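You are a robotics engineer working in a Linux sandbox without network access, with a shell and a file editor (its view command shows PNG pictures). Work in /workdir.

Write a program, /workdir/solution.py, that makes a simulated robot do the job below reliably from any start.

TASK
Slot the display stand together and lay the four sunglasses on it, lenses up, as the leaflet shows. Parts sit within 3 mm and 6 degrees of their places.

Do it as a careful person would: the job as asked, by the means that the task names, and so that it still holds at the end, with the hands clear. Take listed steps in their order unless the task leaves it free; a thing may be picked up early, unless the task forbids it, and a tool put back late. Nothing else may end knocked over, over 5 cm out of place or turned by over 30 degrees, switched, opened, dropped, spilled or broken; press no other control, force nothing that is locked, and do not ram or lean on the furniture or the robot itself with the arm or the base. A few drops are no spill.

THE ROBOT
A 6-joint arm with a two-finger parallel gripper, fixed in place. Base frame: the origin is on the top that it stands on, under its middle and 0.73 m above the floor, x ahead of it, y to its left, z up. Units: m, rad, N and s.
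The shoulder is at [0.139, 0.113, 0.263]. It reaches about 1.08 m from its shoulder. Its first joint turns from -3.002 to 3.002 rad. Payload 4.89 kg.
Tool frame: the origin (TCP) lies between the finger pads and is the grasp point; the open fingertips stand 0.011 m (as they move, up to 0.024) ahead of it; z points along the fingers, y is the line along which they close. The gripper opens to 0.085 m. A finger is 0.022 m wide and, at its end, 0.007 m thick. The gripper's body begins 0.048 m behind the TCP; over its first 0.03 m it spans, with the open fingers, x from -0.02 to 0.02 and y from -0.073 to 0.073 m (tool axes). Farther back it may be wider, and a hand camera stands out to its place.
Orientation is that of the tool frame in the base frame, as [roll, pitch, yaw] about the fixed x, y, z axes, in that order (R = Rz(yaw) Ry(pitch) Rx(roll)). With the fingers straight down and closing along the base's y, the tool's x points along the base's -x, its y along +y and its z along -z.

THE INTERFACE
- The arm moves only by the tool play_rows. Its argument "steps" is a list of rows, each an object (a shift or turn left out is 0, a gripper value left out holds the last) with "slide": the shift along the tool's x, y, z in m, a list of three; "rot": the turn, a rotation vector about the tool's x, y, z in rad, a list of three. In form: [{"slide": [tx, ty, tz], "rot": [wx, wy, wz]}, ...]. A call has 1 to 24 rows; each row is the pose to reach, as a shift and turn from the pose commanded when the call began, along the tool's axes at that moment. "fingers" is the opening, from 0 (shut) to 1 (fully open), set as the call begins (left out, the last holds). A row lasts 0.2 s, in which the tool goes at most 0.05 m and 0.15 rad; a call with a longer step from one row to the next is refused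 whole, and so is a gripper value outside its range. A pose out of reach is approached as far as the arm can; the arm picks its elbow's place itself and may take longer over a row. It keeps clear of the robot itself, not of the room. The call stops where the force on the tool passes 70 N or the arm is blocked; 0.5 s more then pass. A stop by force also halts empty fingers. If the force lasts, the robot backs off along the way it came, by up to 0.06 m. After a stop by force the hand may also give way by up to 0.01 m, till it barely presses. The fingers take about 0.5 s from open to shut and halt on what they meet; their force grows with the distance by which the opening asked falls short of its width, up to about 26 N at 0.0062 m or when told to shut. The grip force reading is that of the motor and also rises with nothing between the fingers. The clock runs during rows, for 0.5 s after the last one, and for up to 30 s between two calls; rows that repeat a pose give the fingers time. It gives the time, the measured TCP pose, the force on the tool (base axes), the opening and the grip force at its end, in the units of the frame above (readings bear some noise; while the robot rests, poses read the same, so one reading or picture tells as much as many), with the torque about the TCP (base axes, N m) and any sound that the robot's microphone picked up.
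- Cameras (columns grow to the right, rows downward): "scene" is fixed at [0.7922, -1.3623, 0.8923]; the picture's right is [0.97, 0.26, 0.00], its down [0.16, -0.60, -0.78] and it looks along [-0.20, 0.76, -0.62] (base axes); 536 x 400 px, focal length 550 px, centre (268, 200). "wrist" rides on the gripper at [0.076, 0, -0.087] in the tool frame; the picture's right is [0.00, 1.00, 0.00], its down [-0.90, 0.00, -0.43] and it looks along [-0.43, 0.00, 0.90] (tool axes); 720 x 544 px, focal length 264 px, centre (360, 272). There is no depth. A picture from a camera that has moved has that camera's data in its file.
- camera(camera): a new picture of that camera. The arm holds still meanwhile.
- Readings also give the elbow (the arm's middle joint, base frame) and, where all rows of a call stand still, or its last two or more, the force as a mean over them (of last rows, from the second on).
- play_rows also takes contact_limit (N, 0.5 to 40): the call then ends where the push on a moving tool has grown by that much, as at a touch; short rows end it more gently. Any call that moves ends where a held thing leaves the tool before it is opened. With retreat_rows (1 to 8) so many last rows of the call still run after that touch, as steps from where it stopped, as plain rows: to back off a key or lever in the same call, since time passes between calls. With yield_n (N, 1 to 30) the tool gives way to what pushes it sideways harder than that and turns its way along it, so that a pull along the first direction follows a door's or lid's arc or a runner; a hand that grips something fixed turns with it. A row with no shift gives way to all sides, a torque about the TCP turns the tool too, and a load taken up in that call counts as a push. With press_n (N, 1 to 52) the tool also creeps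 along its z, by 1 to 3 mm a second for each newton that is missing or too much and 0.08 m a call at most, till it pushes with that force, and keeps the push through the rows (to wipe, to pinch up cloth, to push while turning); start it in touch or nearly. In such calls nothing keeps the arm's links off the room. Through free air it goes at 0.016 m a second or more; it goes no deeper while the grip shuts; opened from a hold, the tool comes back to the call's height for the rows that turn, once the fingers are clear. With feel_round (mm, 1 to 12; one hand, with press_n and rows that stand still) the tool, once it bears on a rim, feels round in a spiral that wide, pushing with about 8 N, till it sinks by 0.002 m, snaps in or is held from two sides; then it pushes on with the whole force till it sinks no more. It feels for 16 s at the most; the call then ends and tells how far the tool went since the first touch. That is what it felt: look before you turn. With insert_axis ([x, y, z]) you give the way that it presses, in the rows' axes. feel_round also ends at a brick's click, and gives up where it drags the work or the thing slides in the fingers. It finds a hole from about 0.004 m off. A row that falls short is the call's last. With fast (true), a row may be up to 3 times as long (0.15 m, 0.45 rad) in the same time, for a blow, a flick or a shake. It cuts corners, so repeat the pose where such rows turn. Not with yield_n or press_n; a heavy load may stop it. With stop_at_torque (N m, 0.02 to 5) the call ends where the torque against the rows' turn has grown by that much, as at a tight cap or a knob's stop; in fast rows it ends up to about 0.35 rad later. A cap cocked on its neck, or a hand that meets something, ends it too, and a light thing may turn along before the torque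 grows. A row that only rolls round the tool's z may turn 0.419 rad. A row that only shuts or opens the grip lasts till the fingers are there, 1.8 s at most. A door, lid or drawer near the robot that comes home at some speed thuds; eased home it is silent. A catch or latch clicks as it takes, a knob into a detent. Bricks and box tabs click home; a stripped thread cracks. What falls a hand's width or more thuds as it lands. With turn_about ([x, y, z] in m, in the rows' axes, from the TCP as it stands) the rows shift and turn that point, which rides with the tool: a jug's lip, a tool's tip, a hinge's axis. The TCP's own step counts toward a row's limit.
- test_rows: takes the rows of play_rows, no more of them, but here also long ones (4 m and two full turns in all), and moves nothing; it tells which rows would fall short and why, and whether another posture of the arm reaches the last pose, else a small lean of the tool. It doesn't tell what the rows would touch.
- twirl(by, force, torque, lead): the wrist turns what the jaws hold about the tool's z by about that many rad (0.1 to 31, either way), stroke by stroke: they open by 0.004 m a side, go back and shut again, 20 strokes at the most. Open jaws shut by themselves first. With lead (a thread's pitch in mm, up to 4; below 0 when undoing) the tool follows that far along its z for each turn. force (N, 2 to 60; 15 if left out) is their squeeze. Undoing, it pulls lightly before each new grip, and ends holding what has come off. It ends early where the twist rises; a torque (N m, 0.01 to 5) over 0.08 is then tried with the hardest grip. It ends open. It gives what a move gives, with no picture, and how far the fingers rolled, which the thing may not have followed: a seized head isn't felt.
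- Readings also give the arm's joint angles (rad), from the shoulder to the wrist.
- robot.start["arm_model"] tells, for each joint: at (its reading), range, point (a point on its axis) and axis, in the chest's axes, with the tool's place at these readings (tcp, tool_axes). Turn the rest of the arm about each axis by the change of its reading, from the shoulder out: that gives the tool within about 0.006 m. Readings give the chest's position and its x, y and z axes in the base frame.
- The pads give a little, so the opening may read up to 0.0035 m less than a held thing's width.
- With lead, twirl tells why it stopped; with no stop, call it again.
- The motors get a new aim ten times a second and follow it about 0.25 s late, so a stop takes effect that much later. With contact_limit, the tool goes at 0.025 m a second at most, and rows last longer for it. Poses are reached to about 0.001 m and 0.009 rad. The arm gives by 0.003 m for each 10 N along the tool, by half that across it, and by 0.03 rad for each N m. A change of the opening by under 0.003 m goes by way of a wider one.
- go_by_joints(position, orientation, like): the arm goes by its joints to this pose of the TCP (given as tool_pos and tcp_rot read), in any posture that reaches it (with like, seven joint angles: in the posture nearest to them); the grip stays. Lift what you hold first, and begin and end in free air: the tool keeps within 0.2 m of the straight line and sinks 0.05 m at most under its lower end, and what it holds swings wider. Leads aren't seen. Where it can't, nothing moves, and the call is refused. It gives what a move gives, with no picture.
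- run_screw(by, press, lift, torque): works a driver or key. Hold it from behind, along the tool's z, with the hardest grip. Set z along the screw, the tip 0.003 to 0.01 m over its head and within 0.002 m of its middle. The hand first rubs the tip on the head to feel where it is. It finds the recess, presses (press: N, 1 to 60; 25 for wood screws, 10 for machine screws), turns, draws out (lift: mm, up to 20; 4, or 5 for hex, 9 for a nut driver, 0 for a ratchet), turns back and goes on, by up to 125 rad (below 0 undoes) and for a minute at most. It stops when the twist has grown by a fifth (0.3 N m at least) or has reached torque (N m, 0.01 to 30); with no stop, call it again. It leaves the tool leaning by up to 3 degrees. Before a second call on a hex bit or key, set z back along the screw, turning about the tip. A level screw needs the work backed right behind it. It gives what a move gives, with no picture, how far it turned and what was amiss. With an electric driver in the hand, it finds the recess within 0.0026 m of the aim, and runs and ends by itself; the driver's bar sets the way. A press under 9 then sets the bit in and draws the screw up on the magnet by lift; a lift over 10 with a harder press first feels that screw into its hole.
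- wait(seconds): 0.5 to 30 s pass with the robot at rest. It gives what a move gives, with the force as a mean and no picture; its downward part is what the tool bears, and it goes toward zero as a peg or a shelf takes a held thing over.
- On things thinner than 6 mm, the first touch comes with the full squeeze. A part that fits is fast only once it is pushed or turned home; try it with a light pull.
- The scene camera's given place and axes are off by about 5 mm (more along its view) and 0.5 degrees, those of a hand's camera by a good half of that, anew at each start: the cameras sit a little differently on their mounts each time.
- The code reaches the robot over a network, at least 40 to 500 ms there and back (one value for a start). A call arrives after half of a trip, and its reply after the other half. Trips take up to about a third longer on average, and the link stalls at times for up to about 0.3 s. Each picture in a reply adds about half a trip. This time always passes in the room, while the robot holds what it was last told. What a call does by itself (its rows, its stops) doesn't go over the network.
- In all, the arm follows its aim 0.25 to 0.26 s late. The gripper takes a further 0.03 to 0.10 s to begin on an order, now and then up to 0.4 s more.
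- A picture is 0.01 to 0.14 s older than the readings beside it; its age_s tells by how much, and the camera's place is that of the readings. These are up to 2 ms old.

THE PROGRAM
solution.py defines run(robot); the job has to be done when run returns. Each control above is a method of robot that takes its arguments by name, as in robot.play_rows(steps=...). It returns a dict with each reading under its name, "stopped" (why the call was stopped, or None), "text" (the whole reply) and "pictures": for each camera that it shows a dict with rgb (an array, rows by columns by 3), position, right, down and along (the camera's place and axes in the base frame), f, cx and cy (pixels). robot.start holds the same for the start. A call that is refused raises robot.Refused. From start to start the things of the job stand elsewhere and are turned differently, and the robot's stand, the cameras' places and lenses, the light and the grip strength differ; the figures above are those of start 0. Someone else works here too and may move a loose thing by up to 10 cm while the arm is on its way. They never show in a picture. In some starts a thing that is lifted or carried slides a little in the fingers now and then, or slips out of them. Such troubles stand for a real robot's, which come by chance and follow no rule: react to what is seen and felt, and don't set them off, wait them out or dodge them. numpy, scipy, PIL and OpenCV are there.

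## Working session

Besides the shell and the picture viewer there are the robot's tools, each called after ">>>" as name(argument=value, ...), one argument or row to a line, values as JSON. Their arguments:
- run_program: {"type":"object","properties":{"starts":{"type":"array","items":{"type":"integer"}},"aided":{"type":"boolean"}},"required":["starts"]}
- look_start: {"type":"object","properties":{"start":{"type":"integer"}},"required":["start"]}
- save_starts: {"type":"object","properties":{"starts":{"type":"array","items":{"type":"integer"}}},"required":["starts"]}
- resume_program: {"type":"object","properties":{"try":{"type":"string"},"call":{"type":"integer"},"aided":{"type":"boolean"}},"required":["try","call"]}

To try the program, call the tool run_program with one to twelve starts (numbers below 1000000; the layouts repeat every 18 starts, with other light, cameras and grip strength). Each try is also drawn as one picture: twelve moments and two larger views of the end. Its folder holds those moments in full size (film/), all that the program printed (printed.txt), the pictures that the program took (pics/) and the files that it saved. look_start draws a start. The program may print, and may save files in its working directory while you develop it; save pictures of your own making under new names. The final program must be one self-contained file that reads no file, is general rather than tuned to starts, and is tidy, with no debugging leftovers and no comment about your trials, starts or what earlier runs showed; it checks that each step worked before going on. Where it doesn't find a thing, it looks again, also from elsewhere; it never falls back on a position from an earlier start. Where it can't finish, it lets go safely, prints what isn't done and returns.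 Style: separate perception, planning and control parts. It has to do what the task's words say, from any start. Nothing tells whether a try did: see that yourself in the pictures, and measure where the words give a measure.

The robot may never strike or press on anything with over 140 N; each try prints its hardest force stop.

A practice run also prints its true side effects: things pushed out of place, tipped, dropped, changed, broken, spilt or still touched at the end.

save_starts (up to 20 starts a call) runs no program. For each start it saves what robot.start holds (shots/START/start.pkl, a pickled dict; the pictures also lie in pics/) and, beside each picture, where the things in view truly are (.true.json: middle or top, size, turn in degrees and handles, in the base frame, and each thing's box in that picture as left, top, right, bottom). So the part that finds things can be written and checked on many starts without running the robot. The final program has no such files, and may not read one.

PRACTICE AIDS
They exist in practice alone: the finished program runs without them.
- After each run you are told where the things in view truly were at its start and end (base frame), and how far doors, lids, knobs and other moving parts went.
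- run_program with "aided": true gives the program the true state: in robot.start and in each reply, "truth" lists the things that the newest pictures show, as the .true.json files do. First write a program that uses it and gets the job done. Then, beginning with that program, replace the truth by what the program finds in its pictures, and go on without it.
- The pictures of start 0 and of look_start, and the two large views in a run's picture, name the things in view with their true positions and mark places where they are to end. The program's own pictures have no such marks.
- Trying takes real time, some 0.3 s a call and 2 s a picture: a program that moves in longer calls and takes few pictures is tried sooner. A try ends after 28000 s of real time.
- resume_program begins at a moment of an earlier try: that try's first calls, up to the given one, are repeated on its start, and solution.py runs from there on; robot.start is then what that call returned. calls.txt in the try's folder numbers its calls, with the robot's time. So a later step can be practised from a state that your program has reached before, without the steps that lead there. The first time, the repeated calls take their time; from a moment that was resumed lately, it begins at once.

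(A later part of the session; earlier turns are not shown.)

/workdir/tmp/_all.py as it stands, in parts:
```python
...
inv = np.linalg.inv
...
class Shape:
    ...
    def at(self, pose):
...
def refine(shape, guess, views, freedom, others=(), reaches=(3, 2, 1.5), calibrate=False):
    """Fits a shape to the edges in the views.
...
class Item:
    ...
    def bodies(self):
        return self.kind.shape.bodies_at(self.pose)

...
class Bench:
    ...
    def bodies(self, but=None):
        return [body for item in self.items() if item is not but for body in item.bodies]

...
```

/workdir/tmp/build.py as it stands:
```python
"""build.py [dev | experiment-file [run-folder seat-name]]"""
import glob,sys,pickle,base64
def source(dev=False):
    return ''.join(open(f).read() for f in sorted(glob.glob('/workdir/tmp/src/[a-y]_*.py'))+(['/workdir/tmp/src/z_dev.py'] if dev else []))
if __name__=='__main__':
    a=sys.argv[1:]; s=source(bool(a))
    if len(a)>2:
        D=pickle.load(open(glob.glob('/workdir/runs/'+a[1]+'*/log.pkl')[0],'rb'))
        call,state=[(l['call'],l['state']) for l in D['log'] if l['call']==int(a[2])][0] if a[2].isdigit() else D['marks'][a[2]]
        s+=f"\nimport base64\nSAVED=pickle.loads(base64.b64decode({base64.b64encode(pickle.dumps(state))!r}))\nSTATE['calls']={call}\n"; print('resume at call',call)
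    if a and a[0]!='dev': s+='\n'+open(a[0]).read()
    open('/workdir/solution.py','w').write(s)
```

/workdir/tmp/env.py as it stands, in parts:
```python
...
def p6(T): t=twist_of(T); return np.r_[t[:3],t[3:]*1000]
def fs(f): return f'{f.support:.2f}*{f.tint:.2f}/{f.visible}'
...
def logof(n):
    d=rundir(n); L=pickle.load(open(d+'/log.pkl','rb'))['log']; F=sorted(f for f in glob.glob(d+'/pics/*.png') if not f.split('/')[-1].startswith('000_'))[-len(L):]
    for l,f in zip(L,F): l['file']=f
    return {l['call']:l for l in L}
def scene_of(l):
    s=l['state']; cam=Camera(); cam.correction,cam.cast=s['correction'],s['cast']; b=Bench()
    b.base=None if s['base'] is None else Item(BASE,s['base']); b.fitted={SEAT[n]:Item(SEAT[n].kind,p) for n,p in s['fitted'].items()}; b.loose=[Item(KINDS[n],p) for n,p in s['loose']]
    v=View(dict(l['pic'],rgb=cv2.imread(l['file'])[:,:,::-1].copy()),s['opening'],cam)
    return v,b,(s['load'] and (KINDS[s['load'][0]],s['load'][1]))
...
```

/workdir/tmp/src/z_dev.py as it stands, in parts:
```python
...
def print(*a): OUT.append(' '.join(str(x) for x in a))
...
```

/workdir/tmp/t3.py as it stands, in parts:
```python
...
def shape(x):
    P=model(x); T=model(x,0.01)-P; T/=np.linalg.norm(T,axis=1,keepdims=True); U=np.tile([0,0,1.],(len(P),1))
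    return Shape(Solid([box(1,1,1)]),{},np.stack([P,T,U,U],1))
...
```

```bash
cd /workdir; cat tmp/src/c_bench.py tmp/src/d_planning.py
```

```text
WORK_AREA = frame(400, -370), (260, 470)
HOLDER = Solid([box(4000, 4000, (0, 19))]), np.eye(4)
CERTAIN, PLAUSIBLE = 0.55, 0.35


class Setback(Exception):
    """A step did not go as planned."""


class Item:
    def __init__(self, kind, pose):
        self.kind, self.pose = kind, pose

    @property
    def bodies(self):
        return self.kind.shape.bodies_at(self.pose)

    @property
    def points(self):
        return carry(self.pose, self.kind.points)


class Bench:
    """Where everything is, as last seen."""

    def __init__(self):
        self.base = None
        self.fitted = {}
        self.loose = []

    def items(self):
        return [self.base, *self.fitted.values(), *self.loose]

    def bodies(self, but=None):
        return [body for item in self.items() if item is not but for body in item.bodies]

    def spot_base(self, view):
        learn_colour_cast(view, ((200, -750), (550, -50)))
        fits = search(BASE.shape, frame(400, -400), [view], (220, 300, 0, 0, 0, np.pi), count=6)
        if not fits or fits[0].score < 0.15:
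            raise Setback('the base is not in view')
        self.base = Item(BASE, fits[0].pose)

    def calibrate(self, views):
        """Fits the base and the camera's mount together, trying the base either way round."""
        camera, results = views[0].camera, []
        for turn in (0, np.pi):
            camera.correction = np.eye(4)
            fit = refine(BASE.shape, self.base.pose @ frame(yaw=turn), views, (10, 10, 0, 0, 0, 0.05),
                         reaches=(10, 7, 4, 2.5, 1.5, 1.5), calibrate=True)
            results.append((fit, camera.correction))
        fit, camera.correction = max(results, key=lambda result: result[0].support)
        self.base.pose = fit.pose
        if fit.support < 0.85:
            raise Setback('the views of the base disagree')

    def spot_loose(self, kind, views):
        """Looks all over the work area for the parts of a kind that are still to be fitted."""
        wanted = sum(seat.kind is kind and seat not in self.fitted for seat in SEATS)
        middle, extent = WORK_AREA
        taken = [item for item in self.fitted.values() if item.kind is kind]
        found = []
        for fit in search(kind.shape, raised(middle, kind.rest_height), views, (*extent, 0, 0, 0, 0.45),
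                          [HOLDER] * kind.in_holder, count=2 * wanted + 3):
            if fit.score > 0.25 and all(not overlap(kind, fit.pose, other.pose) for other in taken + found):
                found.append(Item(kind, fit.pose))
        self.loose = [item for item in self.loose if item.kind is not kind] + found[:wanted]

    def locate(self, item, views):
        """Measures a loose part near its last place; tells whether it is there."""
        extent = 16, 16, 0, 0, 0, np.pi / 2 if item.kind is POST else 0.1
        others = self.bodies(but=item) + [HOLDER] * item.kind.in_holder
        fits = search(item.kind.shape, item.pose, views, extent, others, 3, (5, 5, 0.3, 0.02, 0.002, 0.05))
        if fits and fits[0].score > PLAUSIBLE:
            item.pose = fits[0].pose
            return True
        return False

    def follow_stand(self, views, others=()):
        """Measures the base, which may have slid, and takes what is fitted to it along."""
        others = self.bodies(but=self.base) + list(others)
        fit = refine(BASE.shape, self.base.pose, views, (3, 3, 0, 0, 0, 0.02), others, (5, 3, 2, 1.5))
        if fit.support < CERTAIN:
            raise Setback('the stand is not where it was')
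        self.shift_stand(fit.pose)

    def shift_stand(self, pose):
        shift = pose @ inv(self.base.pose)
        for item in (self.base, *self.fitted.values()):
            item.pose = shift @ item.pose

    def follow_supports(self, seat, views, others=()):
        """Measures the parts that a seat lies on, which have some play in their slots."""
        for support in seat.supports:
            item = self.fitted[support]
            freedom = (0.7, 0.5, 0, 0.01, 0, 0.002) if item.kind is CHEEK else (0.7, 0.7, 0, 0.01, 0.01, 0.02)
            item.pose = refine(item.kind.shape, item.pose, views, freedom, self.bodies(but=item) + list(others)).pose

    def target(self, seat):
        """The pose in which a part fits the stand as it now is."""
        if not seat.supports:
            return self.base.pose @ seat.place
        x, _, z = seat.place[:3, 3]
        first, second = (carry(self.fitted[support].pose @ inv(support.place), np.array([x, support.place[1, 3], z]))
                         for support in seat.supports)
        return frame(*(first + second)[:2] / 2, z, yaw=np.arctan2(*(second - first)[1::-1]))

    def measure_held(self, kind, hold, view):
        """The pose of a held part in the tool's frame."""
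        shape, freedom = kind.shape.at(hold), (1.0, 0.3, 1.0, 0.005, 0.01, 0.005)
        fit = refine(shape, view.tool, [view], freedom, self.bodies())
        return inv(view.tool) @ fit.pose @ hold

    def measure_placed(self, seat, views):
        """Measures a part that has been let go at or above its seat; tells whether it sits in it."""
        item, home = self.fitted[seat], self.target(seat)
        shape, others, freedom = item.kind.shape, self.bodies(but=item), (3, 3, 5, 0.03, 0.05, 0.03)
        fits = [refine(shape, guess, views, freedom, others) for guess in (home, item.pose)]
        fits += search(shape, raised(home, 6), views, (4, 4, 8, 0, 0.08, 0), others, 2, freedom)
        fit = max(fits, key=lambda fit: fit.score)
        item.pose = fit.pose
        errors = carry(fit.pose, item.kind.points) - carry(home, item.kind.points)
        seated = fit.score > PLAUSIBLE and abs(errors[:, 2]).max() < 2.5
        if seated:
            item.pose = home @ motion(twist_of(inv(home) @ fit.pose) * (1, 1, 0, 1, item.kind is POST, 1))
        return seated


def overlap(kind, pose, other):
    """Whether two parts of a kind would be in each other's way."""
    low, high = kind.points.min(0), kind.points.max(0)
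    return (abs((inv(pose) @ other)[:3, 3]) < 0.8 * (high - low) + 10).all()


# ======================================================================================================================
# Planning
# ======================================================================================================================

DOWN = frame(pitch=np.pi)
WRIST_MIDDLE = -0.8
BOARD_OVERHANG = 18.0


def looking_down(x, y, z, yaw=0.0):
    return frame(x, y, z, yaw=yaw) @ DOWN


def along_fingers(tool, length):
    return tool @ frame(z=length)


def straight(start, end, top=45.0, first=8.0, last=8.0):
    """Poses from start to end, one for each row, in steps that grow from first to top and shrink to last.

    The tool turns about the vertical the way that keeps the wrist within its range.
    """
    yaw_from, yaw_to = (wrapped(heading(pose @ DOWN), WRIST_MIDDLE) for pose in (start, end))
    tilt_from, tilt_to = frame(yaw=-yaw_from) @ start, frame(yaw=-yaw_to) @ end
    tilt = twist_of(inv(tilt_from) @ tilt_to) * (0, 0, 0, 1, 1, 1)
    length = max(distance(start, end), 330 * (abs(yaw_to - yaw_from) + np.linalg.norm(tilt)), 1e-3)
    marks = [0.0]
    while marks[-1] < length:
        marks.append(marks[-1] + min(top, first + 0.7 * marks[-1], last + 0.4 * (length - marks[-1])))
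    poses = []
    for share in np.array(marks[1:]) / marks[-1]:
        pose = frame(yaw=yaw_from + share * (yaw_to - yaw_from)) @ tilt_from @ motion(share * tilt)
        pose[:3, 3] = start[:3, 3] + share * (end - start)[:3, 3]
        poses.append(pose)
    return poses


def at_height(pose, height):
    return raised(pose, height - pose[2, 3])


def safe_height(bench, start, end, outline, margin=15):
    """The lowest height at which the tool gets from start to end with an outline of points clear of everything."""
    cell, corner, size = 5, np.array([-300, -1200]), 300

    def cells(points):
        return tuple(((points[:, :2] - corner) / cell).astype(int).clip(0, size - 1).T)

    heights = np.full((size, size), 20, np.float32)
    points = np.vstack([item.points for item in bench.items()])
    np.maximum.at(heights, cells(points), points[:, 2])
    heights = cv2.dilate(heights, np.ones((2 * margin // cell + 1,) * 2, np.uint8))
    swept = np.vstack([carry(at_height(pose, 0), outline) for pose in straight(start, end, 10, 10, 10)])
    return (heights[cells(swept)] - swept[:, 2]).max() + margin


def hand_gap(bench, tool, opening, but=None, approach=60):
    """How close the hand comes to anything on its way along the fingers to a pose."""
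    points = carry(inv(tool), np.vstack([item.points for item in bench.items() if item is not but]))
    points = points[(abs(points[:, :2]) < 125).all(1) & (points[:, 2] < 45)]
    hand = hand_solid(opening)
    return min(hand.gap_to(points + (0, 0, back)) for back in range(0, approach + 1, 15)) if len(points) else 20.0


class Grasp:
    """The tool's pose in a part's frame, and the opening with which the fingers go round it and let it go."""

    def __init__(self, tool, opening, release):
        self.tool, self.opening, self.release = tool, opening, release


def glasses_grasp(side, lean):
    """Across one lens, with the hand leaning towards the nose."""
    beyond = 9.5 + 2.5 * (lean == 0)
    tool = frame(33 * side, -0.3, 18 + 2.5 * side, roll=-lean) @ frame(z=finger_reach(35) - beyond) @ DOWN
    return Grasp(tool, 45, 40)


def choose_grasp(bench, item, seat):
    kind = item.kind
    if kind not in GLASSES:
        if kind.reversible and abs(wrapped(heading(item.pose) + 0.4)) > np.pi / 2:
            item.pose = item.pose @ frame(yaw=np.pi)
        return Grasp(frame(*kind.grip_point) @ DOWN, kind.width + 14, kind.width + 10)
    target, options = bench.target(seat), []
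    for lean, side in ((0, 1), (0, -1), (0.2, 1), (0.3, 1), (0.36, 1), (0.42, 1)):
        grasp = glasses_grasp(side, lean)
        tall = Bench()
        tall.base, *tall.loose = [other for other in bench.items() if other.kind in (POST, SIGN)]
        gap = min(hand_gap(tall, pose @ grasp.tool, grasp.opening) for pose in (item.pose, target))
        options.append((min(gap, 4.0), grasp))
    return max(options, key=lambda option: option[0])[1]


def probing_offsets(count):
    """Sideways offsets that spiral out from none at all."""
    turns = np.arange(count)
    return 0.3 * np.sqrt(turns)[:, None] * np.c_[np.cos(2.4 * turns), np.sin(2.4 * turns)]


def foot_of(kind):
    """The point of a part that is aimed at its seat."""
    low = kind.points.min(0)
    return np.array([low[0] if kind is CHEEK else 0, 0, low[2]])


def above_seat(kind, target, gap):
    """A part's pose before it goes into its seat. One end leads, so that it finds one slot after the other."""
    lead = {CHEEK: 0.03, RAIL: 0.02, SIGN: 0.015}.get(kind, 0.0)
    foot = frame(*foot_of(kind))
    return raised(target, kind.joint_depth + gap) @ foot @ frame(pitch=-lead) @ inv(foot)


def inspection_pose(bench, seat):
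    """A pose from which the camera sees a fitted part aslant, so that its height shows."""
    x, y, z = seat.place[:3, 3]
    if seat.kind is CHEEK:
        return bench.base.pose @ looking_down(20, 1.9 * y, 140)
    if seat.kind is POST:
        return bench.base.pose @ looking_down(x + 50, 0.4 * y, 195)
    return bench.base.pose @ looking_down(x + 60, -45, z + 75, -np.pi / 2)
```

```bash
cd /workdir; cat tmp/src/e_control.py tmp/src/f_job.py tmp/src/z_dev.py tmp/e1.py tmp/e4.py tmp/env.py tmp/ov.py
```

```text
# ======================================================================================================================
# Control
# ======================================================================================================================

FULL_OPENING = 85.0


class Arm:
    """Moves the tool through absolute poses. Rows count from the pose last commanded, which is kept in aim."""

    def __init__(self, robot):
        self.robot, self.camera = robot, Camera()
        self.load = None
        self._read(robot.start)
        self.aim = self.pose

    def _read(self, reply):
        self.pose = frame(*1000 * np.array(reply['tool_pos']), *reply['tcp_rot'])
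        self.opening = 1000 * reply['gripper_width']
        self.force = np.array(reply['force'])

    def _play(self, poses, **options):
        steps = [twist_of(inv(self.aim) @ pose) for pose in poses]
        reply = self.robot.play_rows(steps=[{'slide': list(s[:3] / 1000), 'rot': list(s[3:])} for s in steps],
                                     **options)
        self._read(reply)
        stopped, fell_short = reply['stopped'] or '', 'out of reach' in reply['text']
        if fell_short or 'now the measured one' in reply['text']:
            self.aim = self.pose
        elif stopped:
            way = [pose for a, b in zip([self.aim, *poses], poses) for pose in straight(a, b, 0.3, 0.3, 0.3)]
            self.aim = min(way, key=lambda pose: distance(pose, self.pose))
        else:
            self.aim = poses[-1]
        if np.linalg.norm(self.force) < 2.5 and (stopped or len(poses) > 1 and poses[-1] is poses[-2]):
            trust = np.repeat((0.6 if 'yield_n' in options else 0.3, 0.2), 3)
            self.aim = self.aim @ motion(trust * twist_of(inv(self.aim) @ self.pose))
        if fell_short or 'passed its limit' in stopped:
            raise Setback('the arm was held up')
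        if self.load and self.opening < self.load.kind.width - 3.5:
            raise Setback(f'the {self.load.kind.name} slipped out of the fingers')
        return bool(stopped)

    def follow(self, poses, **options):
        """Plays the poses as rows; tells whether something stopped the tool."""
        return any(self._play(poses[start:start + 24], **options) for start in range(0, len(poses), 24))

    def move(self, goal, top=45.0, first=8.0, settle=False, opening=None, **options):
        poses = straight(self.aim, goal, top, first, min(top, 1.5 if settle else 8.0))
        if opening is not None:
            options['fingers'] = opening / FULL_OPENING
        return self.follow(poses + poses[-1:] if settle else poses, **options)

    def creep(self, poses, limit=None):
        """Small moves, in the yielding mode, which follows them best. The limit is the push that ends them."""
        return self.follow(poses + poses[-1:], yield_n=30, **({'contact_limit': limit} if limit else {}))

    def set_fingers(self, opening):
        self.follow([self.aim] * 2, fingers=opening / FULL_OPENING)

    def look(self):
        return View(self.robot.camera(camera='wrist')['pictures']['wrist'], self.opening, self.camera)


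class Load:
    """A part in the fingers, with its pose in the tool's frame."""

    def __init__(self, kind, grasp, hold):
        self.kind, self.grasp, self.hold = kind, grasp, hold

    def tool_for(self, pose):
        return pose @ inv(self.hold)


class Worker:
    """Does the steps of the job with an arm, and keeps the bench up to date."""

    def __init__(self, robot):
        self.arm, self.bench = Arm(robot), Bench()

    def travel(self, goal, opening=None):
        """Up, across and down to a pose."""
        arm = self.arm
        outline = np.vstack([hand_solid(width).surface() for width in {arm.opening, opening or arm.opening}])
        if arm.load:
            outline = np.vstack([outline, carry(arm.load.hold, arm.load.kind.points)])
        height = safe_height(self.bench, arm.aim, goal, outline)
        top = 35 if arm.load else 45
        if height > arm.aim[2, 3] + 1:
            arm.move(at_height(arm.aim, height), top)
        over = at_height(goal, max(height, goal[2, 3]))
        arm.move(over, top, settle=over[2, 3] == goal[2, 3], opening=opening)
        if over[2, 3] > goal[2, 3]:
            arm.move(goal, top, settle=True)

    def view_from(self, tool):
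        self.arm.move(tool, settle=True)
        return self.arm.look()

    def survey(self):
        """Finds the base, calibrates the camera on it, and finds the loose parts."""
        arm, bench = self.arm, self.bench
        radius = np.linalg.norm(arm.aim[:2, 3])
        arm.move(looking_down(*arm.aim[:2, 3] * max(1, 560 / radius), 350), opening=20)
        overview = self.view_from(looking_down(400, -400, 380))
        bench.spot_base(overview)
        x, y = bench.base.pose[:2, 3]
        close = [self.view_from(looking_down(x + aside, y, z, yaw))
                 for aside, z, yaw in ((35, 200, -2.9), (0, 180, -1.57), (-35, 200, 0))]
        wide = [overview] + [self.view_from(looking_down(x - 10, y + aside, 300)) for aside in (-240, 250)]
        bench.calibrate(close + wide)
        for kind in dict.fromkeys(seat.kind for seat in SEATS):
            bench.spot_loose(kind, wide)

    def fetch(self, seat):
        """Takes a loose part for a seat out of its place."""
        arm, bench, kind = self.arm, self.bench, seat.kind
        items = [item for item in bench.loose if item.kind is kind]
        if not items:
            raise Setback(f'no {kind.name} was found')
        item = min(items, key=lambda item: distance(item.pose, bench.target(seat)))
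        grasp = choose_grasp(bench, item, seat)
        self.travel(along_fingers(item.pose @ grasp.tool, -65), grasp.opening)
        if not bench.locate(item, [arm.look()]):
            raise Setback(f'the {kind.name} is not where it was')
        tool = item.pose @ grasp.tool
        arm.move(along_fingers(tool, -45))
        if arm.move(tool, 5, settle=True, contact_limit=5):
            raise Setback(f'the fingers met something on the way to the {kind.name}')
        hold = motion(twist_of(inv(arm.pose) @ tool) * (1, 0, 1, 0, 1, 0)) @ inv(grasp.tool)
        arm.set_fingers(0)
        if abs(arm.opening - kind.width) > 3.5:
            raise Setback(f'the fingers missed the {kind.name}')
        bench.loose.remove(item)
        arm.load = Load(kind, grasp, hold)
        arm.move(raised(arm.aim, 30), 10, 2)

    def line_up(self, seat, aside=0.0):
        """Brings the held part over its seat and measures both; gives the part's target."""
        arm, bench, load = self.arm, self.bench, self.arm.load
        self.travel(load.tool_for(above_seat(seat.kind, bench.target(seat) @ frame(aside), 9)))
        view = arm.look()
        bench.measure_held(load.kind, load.hold, view)
        held = load.kind.shape.bodies_at(view.tool @ load.hold)
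        bench.follow_stand([view], held)
        bench.follow_supports(seat, [view], held)
        target = bench.target(seat) @ frame(aside)
        arm.creep([load.tool_for(above_seat(seat.kind, target, 4))])
        return target

    def foot(self):
        """Where the point of the held part is that goes in first."""
        return carry(self.arm.pose @ self.arm.load.hold, foot_of(self.arm.load.kind))

    def tool_with_foot_at(self, point):
        tool = self.arm.aim.copy()
        tool[:3, 3] = point + self.arm.pose[:3, 3] - self.foot()
        return tool

    def sink(self, target, until, spread=(1, 1)):
        """Lowers the held part to a height over its target; where it meets a rim, tries again beside that."""
        arm, kind = self.arm, self.arm.load.kind
        for count, offset in enumerate(probing_offsets(20) * spread):
            home = carry(target, foot_of(kind) + (*offset, 0))
            height = self.foot()[2] - home[2] + 1.5 * (count > 0)
            arm.creep([self.tool_with_foot_at(home + (0, 0, height))])
            rows = [self.tool_with_foot_at(home + (0, 0, h)) for h in np.arange(until, height, 0.8)[::-1]]
            if not rows or not arm.creep(rows, 1.2 + 0.1 * count) or self.foot()[2] - home[2] < max(until, 0) + 2:
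                return
        raise Setback(f'the {kind.name} does not go in')

    def feel_groove_end(self, target):
        """Slides the cheek's back corner to the end of its groove; gives the target as felt."""
        arm, back = self.arm, -target[:3, 0]
        if not arm.creep([frame(*back * way) @ arm.aim for way in np.arange(0.6, 9, 0.6)], 1.5):
            raise Setback('the cheek has not found its groove')
        return target @ frame(carry(inv(target), self.foot())[0] - foot_of(CHEEK)[0] + 0.4)

    def press_home(self, target):
        """Levels the held part and presses it down."""
        arm, load = self.arm, self.arm.load
        level = load.tool_for(raised(target, 1.5))
        arm.creep(straight(arm.aim, level, 2, 2, 2) + [raised(level, -h) for h in np.arange(0.8, 5, 0.8)], 4)

    def slot_in(self, seat):
        target = self.line_up(seat)
        if seat.kind is CHEEK:
            self.sink(target @ frame(4), 9, (0, 1))
            target = self.feel_groove_end(target)
        self.sink(target, 2.5)
        self.press_home(target)

    def let_go(self, seat, back=45):
        arm, load = self.arm, self.arm.load
        self.bench.fitted[seat] = Item(load.kind, arm.pose @ load.hold)
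        arm.load = None
        arm.set_fingers(load.grasp.release)
        arm.move(along_fingers(arm.aim, -back), 25, 2)

    def check(self, seat):
        bench = self.bench
        self.travel(inspection_pose(bench, seat))
        view = self.arm.look()
        bench.follow_stand([view])
        return bench.measure_placed(seat, [view])

    def drag_board_home(self, seat):
        pass

    def fit(self, seat):
        self.fetch(seat)
        if seat.kind is BOARD:
            self.sink(raised(self.line_up(seat, BOARD_OVERHANG), 6), -2, (0, 1))
            self.let_go(seat)
            self.drag_board_home(seat)
        else:
            self.slot_in(seat)
            self.let_go(seat)
        self.check(seat)


def run(robot):
    worker = Worker(robot)
    worker.survey()
    for seat in SEATS:
        worker.fit(seat)


# ---------------- dev ----------------
import pickle, time, traceback
np.set_printoptions(precision=1, suppress=True, linewidth=170)
LOG = []; STATE = {'calls': 0}
def p6(T): t = twist_of(T); return np.r_[t[:3], t[3:] * 1000]
class Spy:
    def __init__(s, robot): s.r = robot; s.start = robot.start; s.Refused = robot.Refused
    def __getattr__(s, name):
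        def call(**kw):
            o = getattr(s.r, name)(**kw); STATE['calls'] += 1; STATE['reply'] = o
            if name == 'camera':
                p = o['pictures'][kw['camera']]
                w = STATE.get('worker')
                LOG.append(dict(call=STATE['calls'], pic={k: v for k, v in p.items() if k != 'rgb'}, truth=o.get('truth'), state=snapshot(w)))
            else:
                STATE['clock'] = o.get('clock')
                extra = [l for l in o['text'].split('\n') if l.split(':')[0] not in ('clock','tool_pos','tcp_rot','force','ft_torque','gripper_width','grasp_force','joint angles','elbow','chest position','chest axes',"joints allow a turn about the tool's z of",'mean force') and 'as much as was asked; the commanded pose now lies' not in l]
                if extra and name == 'play_rows': print('    !', STATE['calls'], extra)
            return o
        return call
def snapshot(w):
    if w is None: return None
    b, a = w.bench, w.arm
    return dict(correction=a.camera.correction, cast=a.camera.cast, opening=a.opening, aim=a.aim, pose=a.pose, base=b.base and b.base.pose,
                fitted={s.name: i.pose for s, i in b.fitted.items()}, loose=[(i.kind.name, i.pose) for i in b.loose],
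                load=a.load and (a.load.kind.name, a.load.hold, vars(a.load.grasp)))
def restore(w, s):
    K = {x.kind.name: x.kind for x in SEATS}; S = {x.name: x for x in SEATS}; b, a = w.bench, w.arm
    a.camera.correction, a.camera.cast, a.aim = s['correction'], s['cast'], s['aim']
    b.base = None if s['base'] is None else Item(BASE, s['base']); b.fitted = {S[n]: Item(S[n].kind, p) for n, p in s['fitted'].items()}
    b.loose = [Item(K[n], p) for n, p in s['loose']]
    if s['load']: a.load = Load(K[s['load'][0]], Grasp(**s['load'][2]), s['load'][1])
def wrap(owner, name, after=None, before=None):
    f = getattr(owner, name) if owner else globals()[name]
    def g(*a, **k):
        pre = before(*a, **k) if before else None
        STATE['depth'] = STATE.get('depth', 0) + (owner is None)
        try: r = f(*a, **k)
        finally: STATE['depth'] -= (owner is None)
        if after: after(r, pre, *a, **k)
        return r
    setattr(owner, name, g) if owner else globals().__setitem__(name, g)
def fs(f): return f'{f.support:.2f}*{f.tint:.2f}/{f.visible}'
def after_refine(r, pre, shape, guess, *a, **k):
    if STATE['depth'] == 0: print('    refine', fs(r), p6(inv(guess) @ r.pose))
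def after_search(r, pre, shape, guess, *a, **k):
    if STATE['depth'] == 0: print('    search', ' '.join(fs(f) for f in r[:5]), p6(inv(guess) @ r[0].pose) if r else '')
wrap(None, 'refine', after_refine); wrap(None, 'search', after_search)
def before_fit(w, seat):
    print(f"== {seat.name} call {STATE['calls']} clock {STATE.get('clock')} cpu {time.process_time():.0f}")
    STATE.setdefault('marks', {})[seat.name] = (STATE['calls'], snapshot(w))
wrap(Worker, 'fit', before=before_fit)
def after_line(r, pre, w, *a): STATE['target'] = r
wrap(Worker, 'line_up', after_line)
def after_creep(r, pre, arm, poses, limit=None):
    if limit and arm.load:
        foot = frame(*foot_of(arm.load.kind))
        print('    peck', STATE['calls'], int(r), p6(inv(STATE['target'] @ foot) @ arm.pose @ arm.load.hold @ foot), arm.force)
wrap(Arm, 'creep', after_creep)
def after_fingers(r, pre, arm, opening): print('    fingers', round(opening, 1), round(arm.opening, 1), arm.force)
wrap(Arm, 'set_fingers', after_fingers)
def after_check(r, pre, w, seat): print('  placed', seat.name, r, p6(inv(w.bench.base.pose @ seat.place) @ w.bench.fitted[seat].pose))
wrap(Worker, 'check', after_check)
def after_init(r, pre, w, robot): STATE['worker'] = w
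wrap(Worker, '__init__', after_init)
real_run = run
import builtins
OUT = []
def print(*a): OUT.append(' '.join(str(x) for x in a))
def run(robot):
    try: globals().get('experiment', real_run)(Spy(robot))
    except Setback as e: print('SETBACK', e)
    except Exception: print(traceback.format_exc()[-900:])
    pickle.dump(dict(log=LOG, marks=STATE.get('marks')), open('log.pkl', 'wb'))
    print('end calls', STATE['calls'], 'clock', STATE.get('clock'), 'cpu', round(time.process_time()))
    open('trace.txt', 'w').write('\n'.join(OUT) + '\n'); builtins.print('\n'.join(OUT[-2:]))
def experiment(robot):
    w = Worker(robot); w.survey()
    for seat in SEATS[:6]: w.fit(seat)
    before_fit(w, SEATS[6])
def experiment(robot):
    w = Worker(robot); restore(w, SAVED)
    for seat in SEATS[:6]: w.fit(seat)
    before_fit(w, SEATS[6])
import sys,time,pickle,glob,json,cv2,numpy as np; sys.path.insert(0,'/workdir/tmp')
import build
from data import montage
open('/workdir/tmp/_all.py','w').write(build.source())
from _all import *
np.set_printoptions(precision=2,suppress=True,linewidth=170)
KINDS={x.kind.name:x.kind for x in SEATS}; SEAT={x.name:x for x in SEATS}
def p6(T): t=twist_of(T); return np.r_[t[:3],t[3:]*1000]
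def fs(f): return f'{f.support:.2f}*{f.tint:.2f}/{f.visible}'
def rundir(n): return glob.glob(f'/workdir/runs/{n}*')[0]
def logof(n):
    d=rundir(n); L=pickle.load(open(d+'/log.pkl','rb'))['log']; F=sorted(f for f in glob.glob(d+'/pics/*.png') if not f.split('/')[-1].startswith('000_'))[-len(L):]
    for l,f in zip(L,F): l['file']=f
    return {l['call']:l for l in L}
def scene_of(l):
    s=l['state']; cam=Camera(); cam.correction,cam.cast=s['correction'],s['cast']; b=Bench()
    b.base=None if s['base'] is None else Item(BASE,s['base']); b.fitted={SEAT[n]:Item(SEAT[n].kind,p) for n,p in s['fitted'].items()}; b.loose=[Item(KINDS[n],p) for n,p in s['loose']]
    v=View(dict(l['pic'],rgb=cv2.imread(l['file'])[:,:,::-1].copy()),s['opening'],cam)
    return v,b,(s['load'] and (KINDS[s['load'][0]],s['load'][1]))
def draw(view,items,scale=2):
    im=cv2.resize(view.image.astype(np.uint8),None,fx=scale,fy=scale,interpolation=cv2.INTER_CUBIC)
    bodies=[b for i in items for b in i.bodies]
    for i in items:
        P=carry(i.pose,i.kind.shape.edges[:,0]); ok=view.visible(P,bodies)
        for q in view.project(P[ok]): cv2.circle(im,tuple(int(v) for v in (q+0.5)*scale*8-4),6,(255,0,255),-1,cv2.LINE_AA,3)
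    return im
def overlay(l,scale=2):
    v,b,h=scene_of(l); return draw(v,(b.items() if b.base else [])+([Item(h[0],v.tool@h[1])] if h else []),scale)
from env import *
L=logof(sys.argv[1]); calls=[int(a) for a in sys.argv[2:]]
if not calls: print(list(L)); sys.exit()
n=len(calls); montage([overlay(L[abs(c)]) if c>0 else cv2.resize(scene_of(L[-c])[0].image.astype(np.uint8),None,fx=2,fy=2) for c in calls],min(n,2 if n<5 else 3),1.0 if n==1 else 0.5 if n<5 else 0.36)
```

```bash
cd /workdir; ls runs; cat runs/020*/trace.txt; cat tmp/data.py; cd tmp; python3 ov.py 020
```

```text
002_start1
003_start0
004_start0
005_start0
006_start0
007_start0
008_start0
009_start0
010_start0
011_start18
011_start19
011_start20
011_start21
011_start22
011_start23
011_start24
011_start25
011_start26
012_start19
013_start27
013_start28
013_start29
013_start30
013_start31
013_start32
013_start33
013_start34
013_start35
014_start36
015_start36
016_start36
017_start36
018_start36
019_start36
020_start36
== first cheek call 14 clock None cpu 0
    search 0.91*0.99/180 0.62*0.79/273 0.61*0.78/275 [-0.2 -0.5  0.1 -2.1 -0.6 -0.1]
    fingers 0 6.1 [-1.3  0.6  0.8]
    refine 0.90*0.98/67 [-0.  -0.1 -0.1 -0.3 -9.1 -0.9]
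    refine 0.98*0.98/362 [-0.2 -0.   0.  -0.   0.  -0.1]
    peck 27 0 [  3.8   0.1   9.4  -0.6 -26.7  -1.6] [-0.4  0.1 -1.7]
    peck 28 1 [  0.4   0.3   9.3  -0.6 -28.7  -1.6] [ 1.2 -0.2 -0.2]
    peck 30 0 [  0.4   0.3   2.6  -0.4 -26.7  -1.6] [ 0.4 -0.3 -1. ]
    peck 31 1 [ 1.3 -0.  -0.   3.6 -2.7 -1.6] [-0.1 -0.1  0.4]
    fingers 16 16.1 [-0.5 -0.6 -0.6]
    refine 0.93*0.97/557 [ 0.   0.1  0.  -0.  -0.   0.9]
    refine 0.84*0.99/191 [ 0.6 -0.2  0.8 -6.1 -0.5 -0. ]
    refine 0.87*0.99/193 [ 0.1  0.1 -0.8  6.5 -7.2  0.3]
    search 0.88*0.99/193 0.87*0.99/193 [  1.2  -0.3  -6.5   9.9 -10.   -1.2]
  placed first cheek True [ 1.2 -0.3  0.   9.9  0.  -1.2]
== second cheek call 35 clock 64.0 cpu 2
    search 0.90*0.99/180 0.76*0.96/186 0.53*0.81/271 [-0.2 -0.5  0.1 -2.5 -0.4  0.8]
    fingers 0 5.9 [ 0.9 -0.1  0.4]
    refine 0.88*0.99/69 [-0.  -0.1 -0.  -0.2 -5.6 -1.3]
    refine 0.99*0.99/231 [ 0.2 -0.1  0.  -0.   0.  -0.5]
    peck 49 0 [  4.1  -0.4   8.6   4.6 -32.4   0.1] [ 0.1 -0.5 -0.7]
    peck 50 1 [ -0.2  -0.    8.8   4.6 -32.4   0.1] [ 0.4  0.  -0.1]
    peck 52 0 [  0.4  -0.3   2.6   4.6 -32.4   0.1] [ 0.9 -0.5  0.3]
    peck 53 1 [ 0.7  0.1 -0.   3.6 -2.4 -1. ] [-0.1  0.4  0.7]
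    fingers 16 16.1 [ 0.4  0.3 -0.6]
    refine 0.97*0.99/382 [-0.4  0.1  0.   0.   0.  -0.6]
    refine 0.85*0.99/192 [ 0.6  0.   0.7  4.3  0.1 -0.5]
    refine 0.83*0.99/192 [ 0.1  0.3  0.3 -1.5  0.8  0.5]
    search 0.84*0.99/191 0.82*0.99/195 [ 0.7  0.1 -5.6 -1.2 -3.6 -0.3]
  placed second cheek True [ 0.6  0.   0.   4.3 -0.  -0.5]
== rail of step 1 call 57 clock 101.7 cpu 3
    search 0.99*0.99/108 0.81*0.94/108 0.77*0.88/108 [ 0.4 -0.4 -0.1  0.5  0.1  2.8]
    fingers 0 6.3 [ 0.3 -0.1  0.4]
    refine 0.95*0.93/53 [-0.8 -0.2 -0.1  0.7 -1.1  0.8]
    refine 0.80*0.89/240 [ 0.5  0.4  0.  -0.   0.  -0.5]
    refine 0.79*0.98/153 [-0.8  0.   0.  -7.6  0.   0. ]
    refine 0.72*0.69/49 [-0.4 -0.6  0.  -1.1  0.   0.5]
    peck 70 1 [  0.1   0.1   7.5  -0.4 -18.9   1. ] [ 0.1  0.7 -0.1]
    peck 72 0 [ -0.8   0.5   2.3  -0.4 -18.9   1. ] [-0.3 -0.3 -0.2]
    peck 73 1 [-0.4  0.1 -0.2 -0.4  0.1  1. ] [0.  0.7 0.6]
    fingers 16 15.9 [0.1 0.7 0.9]
    refine 0.88*0.79/362 [-0.4 -0.5  0.  -0.  -0.  -0. ]
    refine 0.84*0.99/176 [-0.1 -0.2 -0.5 -4.6 -8.8  2.4]
    refine 0.87*0.99/176 [  0.3  -0.4  -0.3  -4.3 -10.5   2.1]
    search 0.85*0.99/175 0.85*0.99/176 [-0.1 -0.2 -6.4 -5.3 -9.3  2.6]
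  placed rail of step 1 True [ 0.3  0.1  0.  -4.7  0.   1. ]
== rail of step 2 call 77 clock 136.3 cpu 4
    search 0.99*0.99/108 0.84*0.94/108 0.77*0.88/108 [ 0.6 -0.7 -0.1 -0.1  0.1 -3.6]
    fingers 0 6.1 [0.6 0.1 0.4]
    refine 0.81*0.93/48 [ 0.  -0.1 -0.   0.5  0.5  0.5]
    refine 0.81*0.91/298 [-0.2  0.1  0.  -0.   0.  -0.1]
    refine 0.87*0.99/204 [ 0.2 -1.3 -0.  26.5 -0.   1.6]
    refine 0.79*0.76/79 [ 0.4 -1.2 -0.  21.5  0.   1.9]
    peck 90 1 [  0.1  -0.1  14.2  -0.4 -15.9  -0.8] [0.5 0.8 0.1]
    peck 92 1 [ -0.7   0.3  13.5  -0.4 -16.9  -0.8] [ 0.1 -0.7  0.4]
    peck 94 1 [  0.1  -1.   14.6  -0.4 -15.9  -0.8] [-0.8 -0.5  0.5]
    peck 96 1 [  0.1  -0.1  13.7  -0.4 -16.9  -0.8] [-0.9  0.3  0.7]
    peck 98 1 [ -0.1  -0.9  14.2  -0.4 -15.9  -0.8] [0.8 1.1 0.2]
    peck 100 1 [  0.8  -0.3  13.4  -0.4 -16.9  -0.8] [0.7 0.5 0.3]
    peck 102 1 [ -0.5   0.4  13.7  -0.4 -15.9  -0.8] [-0.2  0.3  1.2]
    peck 104 1 [ -0.4  -0.3  12.4  -0.4 -16.9   1.2] [ 1.3 -0.1  0.6]
    peck 106 1 [  1.    0.2  13.4  -0.4 -16.9  -0.8] [-0.1  0.3 -0.6]
    peck 108 1 [ -0.7   0.4  13.8  -0.4 -15.9  -0.8] [-1.   0.   0.5]
    peck 110 1 [  0.5  -0.4  12.3  -0.4 -16.9  -0.8] [ 0.4  0.8 -0.1]
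    peck 112 1 [  0.    1.1  13.4  -0.4 -16.9  -0.8] [ 0.  -0.4  0.1]
    peck 114 1 [ -1.2  -0.1  13.4  -0.4 -15.9  -0.8] [-0.5  0.   0.4]
    peck 116 1 [  1.1   0.1  13.1  -0.4 -15.9  -0.8] [-0.1  0.  -0.2]
    peck 118 1 [ -0.6   1.1  13.2  -0.4 -16.9  -0.8] [0.2 0.5 0.2]
    peck 120 1 [ -0.3  -1.3  14.1  -0.4 -15.9  -0.8] [ 0.4  0.8 -0.3]
    peck 122 1 [  1.7   0.8  12.7  -0.4 -16.9  -0.8] [ 0.1 -0.6  0.8]
    peck 124 1 [ -1.4   0.4   6.7  -0.4 -15.9  -0.8] [0.4 0.6 0.6]
    peck 126 1 [ -0.2  -0.6   6.9   1.6 -10.9   1.2] [-0.2  1.   0.2]
    peck 128 1 [ -0.5   1.5   7.5  -0.6 -11.9   1.2] [-0.7 -0.4 -0.8]
SETBACK the rail does not go in
end calls 128 clock 205.7 cpu 5
import pickle,glob,json,cv2,numpy as np
RUNS=[d for d in sorted(glob.glob('/workdir/runs/01[13]_start*')) if not d.endswith('start19')]
def load(d):
    L=pickle.load(open(d+'/log.pkl','rb')); F=sorted(glob.glob(d+'/pics/*_wrist.png'))[1:]
    assert len(F)==len(L),(len(F),len(L))
    for l,f in zip(L,F): l['pic']['rgb']=cv2.imread(f)[:,:,::-1].copy()
    return L
def montage(ims,n=3,scale=0.7,name='/workdir/tmp/a.png'):
    ims=[cv2.resize(i,None,fx=scale,fy=scale,interpolation=cv2.INTER_AREA if scale<1 else cv2.INTER_CUBIC) for i in ims]
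    while len(ims)%n: ims.append(ims[0]*0)
    cv2.imwrite(name,np.vstack([np.hstack(ims[i:i+n]) for i in range(0,len(ims),n)])[:,:,::-1])
[16, 24, 35, 38, 46, 57, 59, 67, 77, 79, 87]
```

View /workdir/start0/pics/000_scene.png

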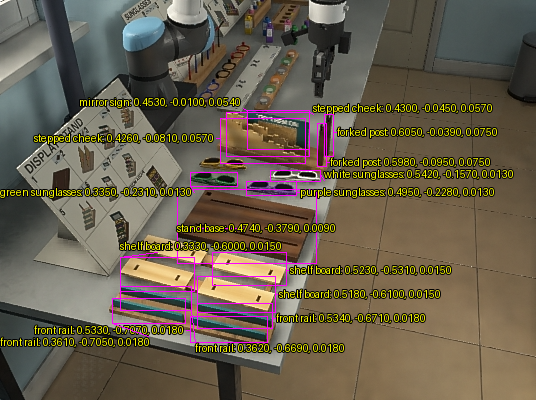

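```bash
cd /workdir/tmp; python3 ov.py 020 79 87 -79 -87
```

```text
(no output)
```

View /workdir/tmp/a.png

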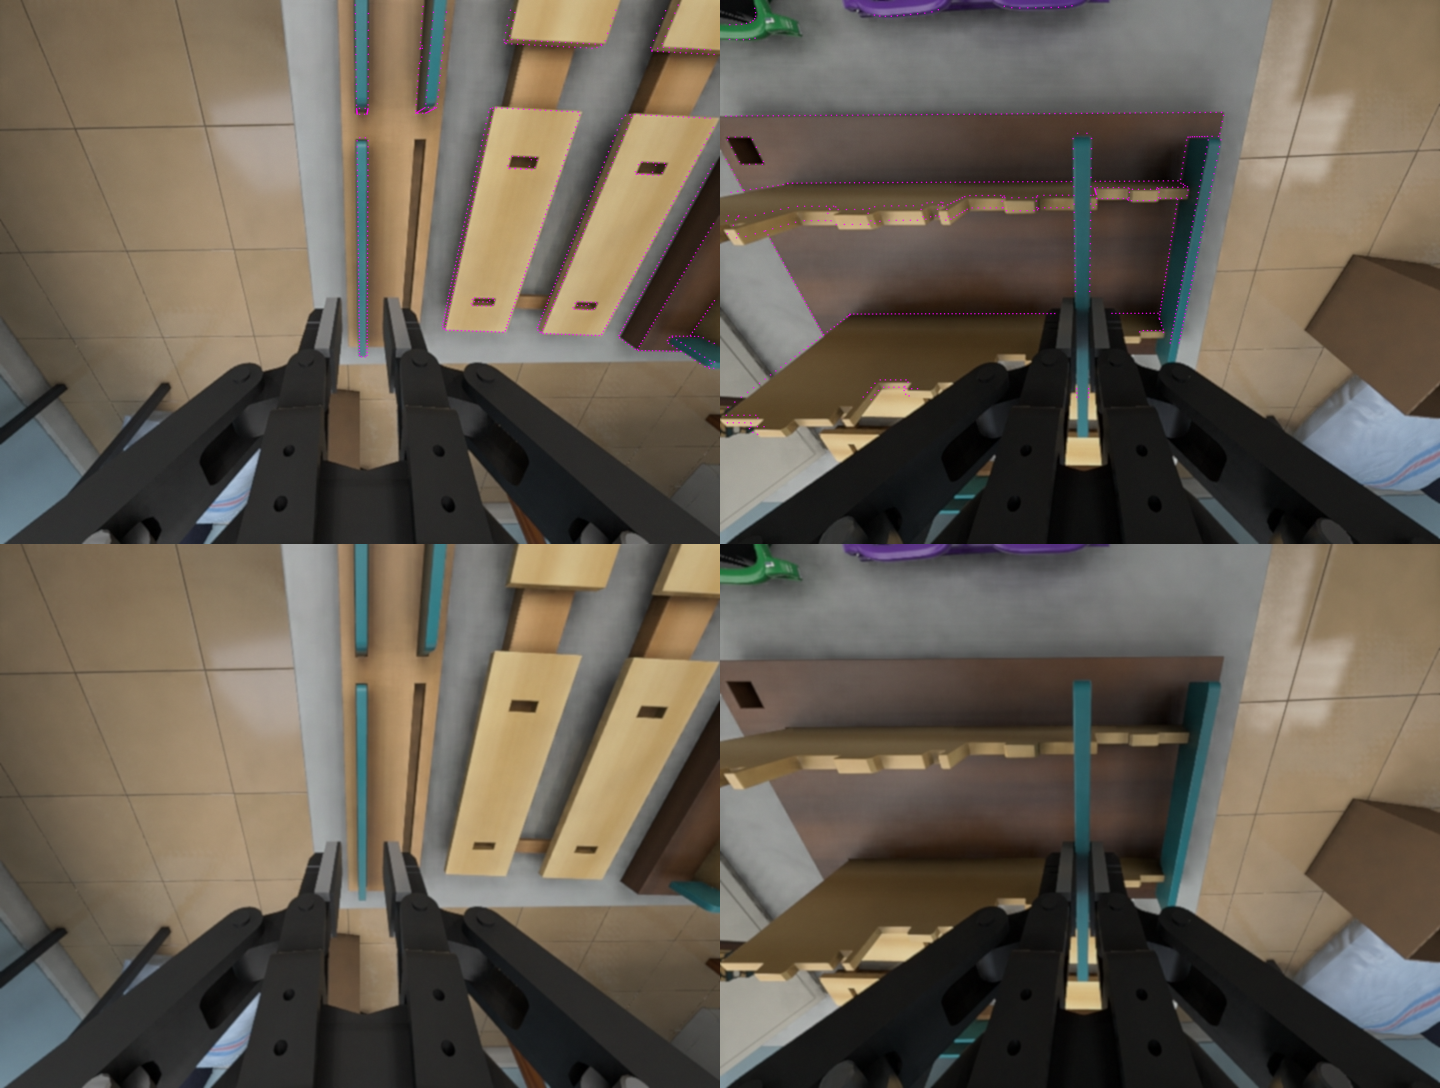

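```bash
cd /workdir; ls runs/020*; ls runs/020*/film | head -20; cd tmp; cat > t8.py <<'E'
from env import *
L=logof('020')
for c in (57,87):
    for t in L[c]['truth'] or []:
        if any(k in t['name'] for k in ('cheek','base','rail')): print(c,t)
for c in (24,46,67,87):
    v,b,h=scene_of(L[c]); shape=h[0].shape.at(h[1])
    for reaches in ((3,2,1.5),(8,4,2,1.5),(12,6,3,1.5)):
        f=refine(shape,v.tool,[v],(3,0.3,0.5,0.005,0.002,0.005),b.bodies(),reaches)
        print(c,h[0].name,reaches,fs(f),p6(inv(v.tool)@f.pose))
E
python3 t8.py
```

```text
calls.txt
film
film.png
log.pkl
pics
printed.txt
solution.py
trace.txt
00_30s.png
01_44s.png
02_56s.png
03_74s.png
04_88s.png
05_99s.png
06_112s.png
07_126s.png
08_141s.png
09_166s.png
10_185s.png
11_206s.png
24 cheek (3, 2, 1.5) 0.83*0.98/69 [ 0.14 -0.09  0.1  -0.37 -0.51 -0.98]
24 cheek (8, 4, 2, 1.5) 0.83*0.98/69 [ 0.14 -0.09  0.1  -0.36 -0.51 -0.99]
24 cheek (12, 6, 3, 1.5) 0.83*0.98/69 [ 0.14 -0.09  0.1  -0.36 -0.51 -0.97]
46 cheek (3, 2, 1.5) 0.89*0.99/71 [ 0.04 -0.07  0.03 -0.25 -0.43 -1.3 ]
46 cheek (8, 4, 2, 1.5) 0.88*0.99/69 [ 0.04 -0.07  0.03 -0.23 -0.43 -1.29]
46 cheek (12, 6, 3, 1.5) 0.88*0.99/69 [ 0.04 -0.07  0.03 -0.24 -0.43 -1.29]
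67 rail (3, 2, 1.5) 0.95*0.93/53 [-0.85 -0.19 -0.02  0.65 -0.    0.8 ]
67 rail (8, 4, 2, 1.5) 0.95*0.93/53 [-0.85 -0.19 -0.02  0.65 -0.    0.81]
67 rail (12, 6, 3, 1.5) 0.95*0.93/53 [-0.85 -0.18 -0.02  0.65 -0.01  0.8 ]
87 rail (3, 2, 1.5) 0.81*0.93/48 [ 0.   -0.14 -0.01  0.48  0.02  0.52]
87 rail (8, 4, 2, 1.5) 0.96*0.93/48 [-1.02 -0.15 -0.    0.49  0.01  0.64]
87 rail (12, 6, 3, 1.5) 0.96*0.93/48 [-1.02 -0.15 -0.    0.49  0.01  0.66]
```

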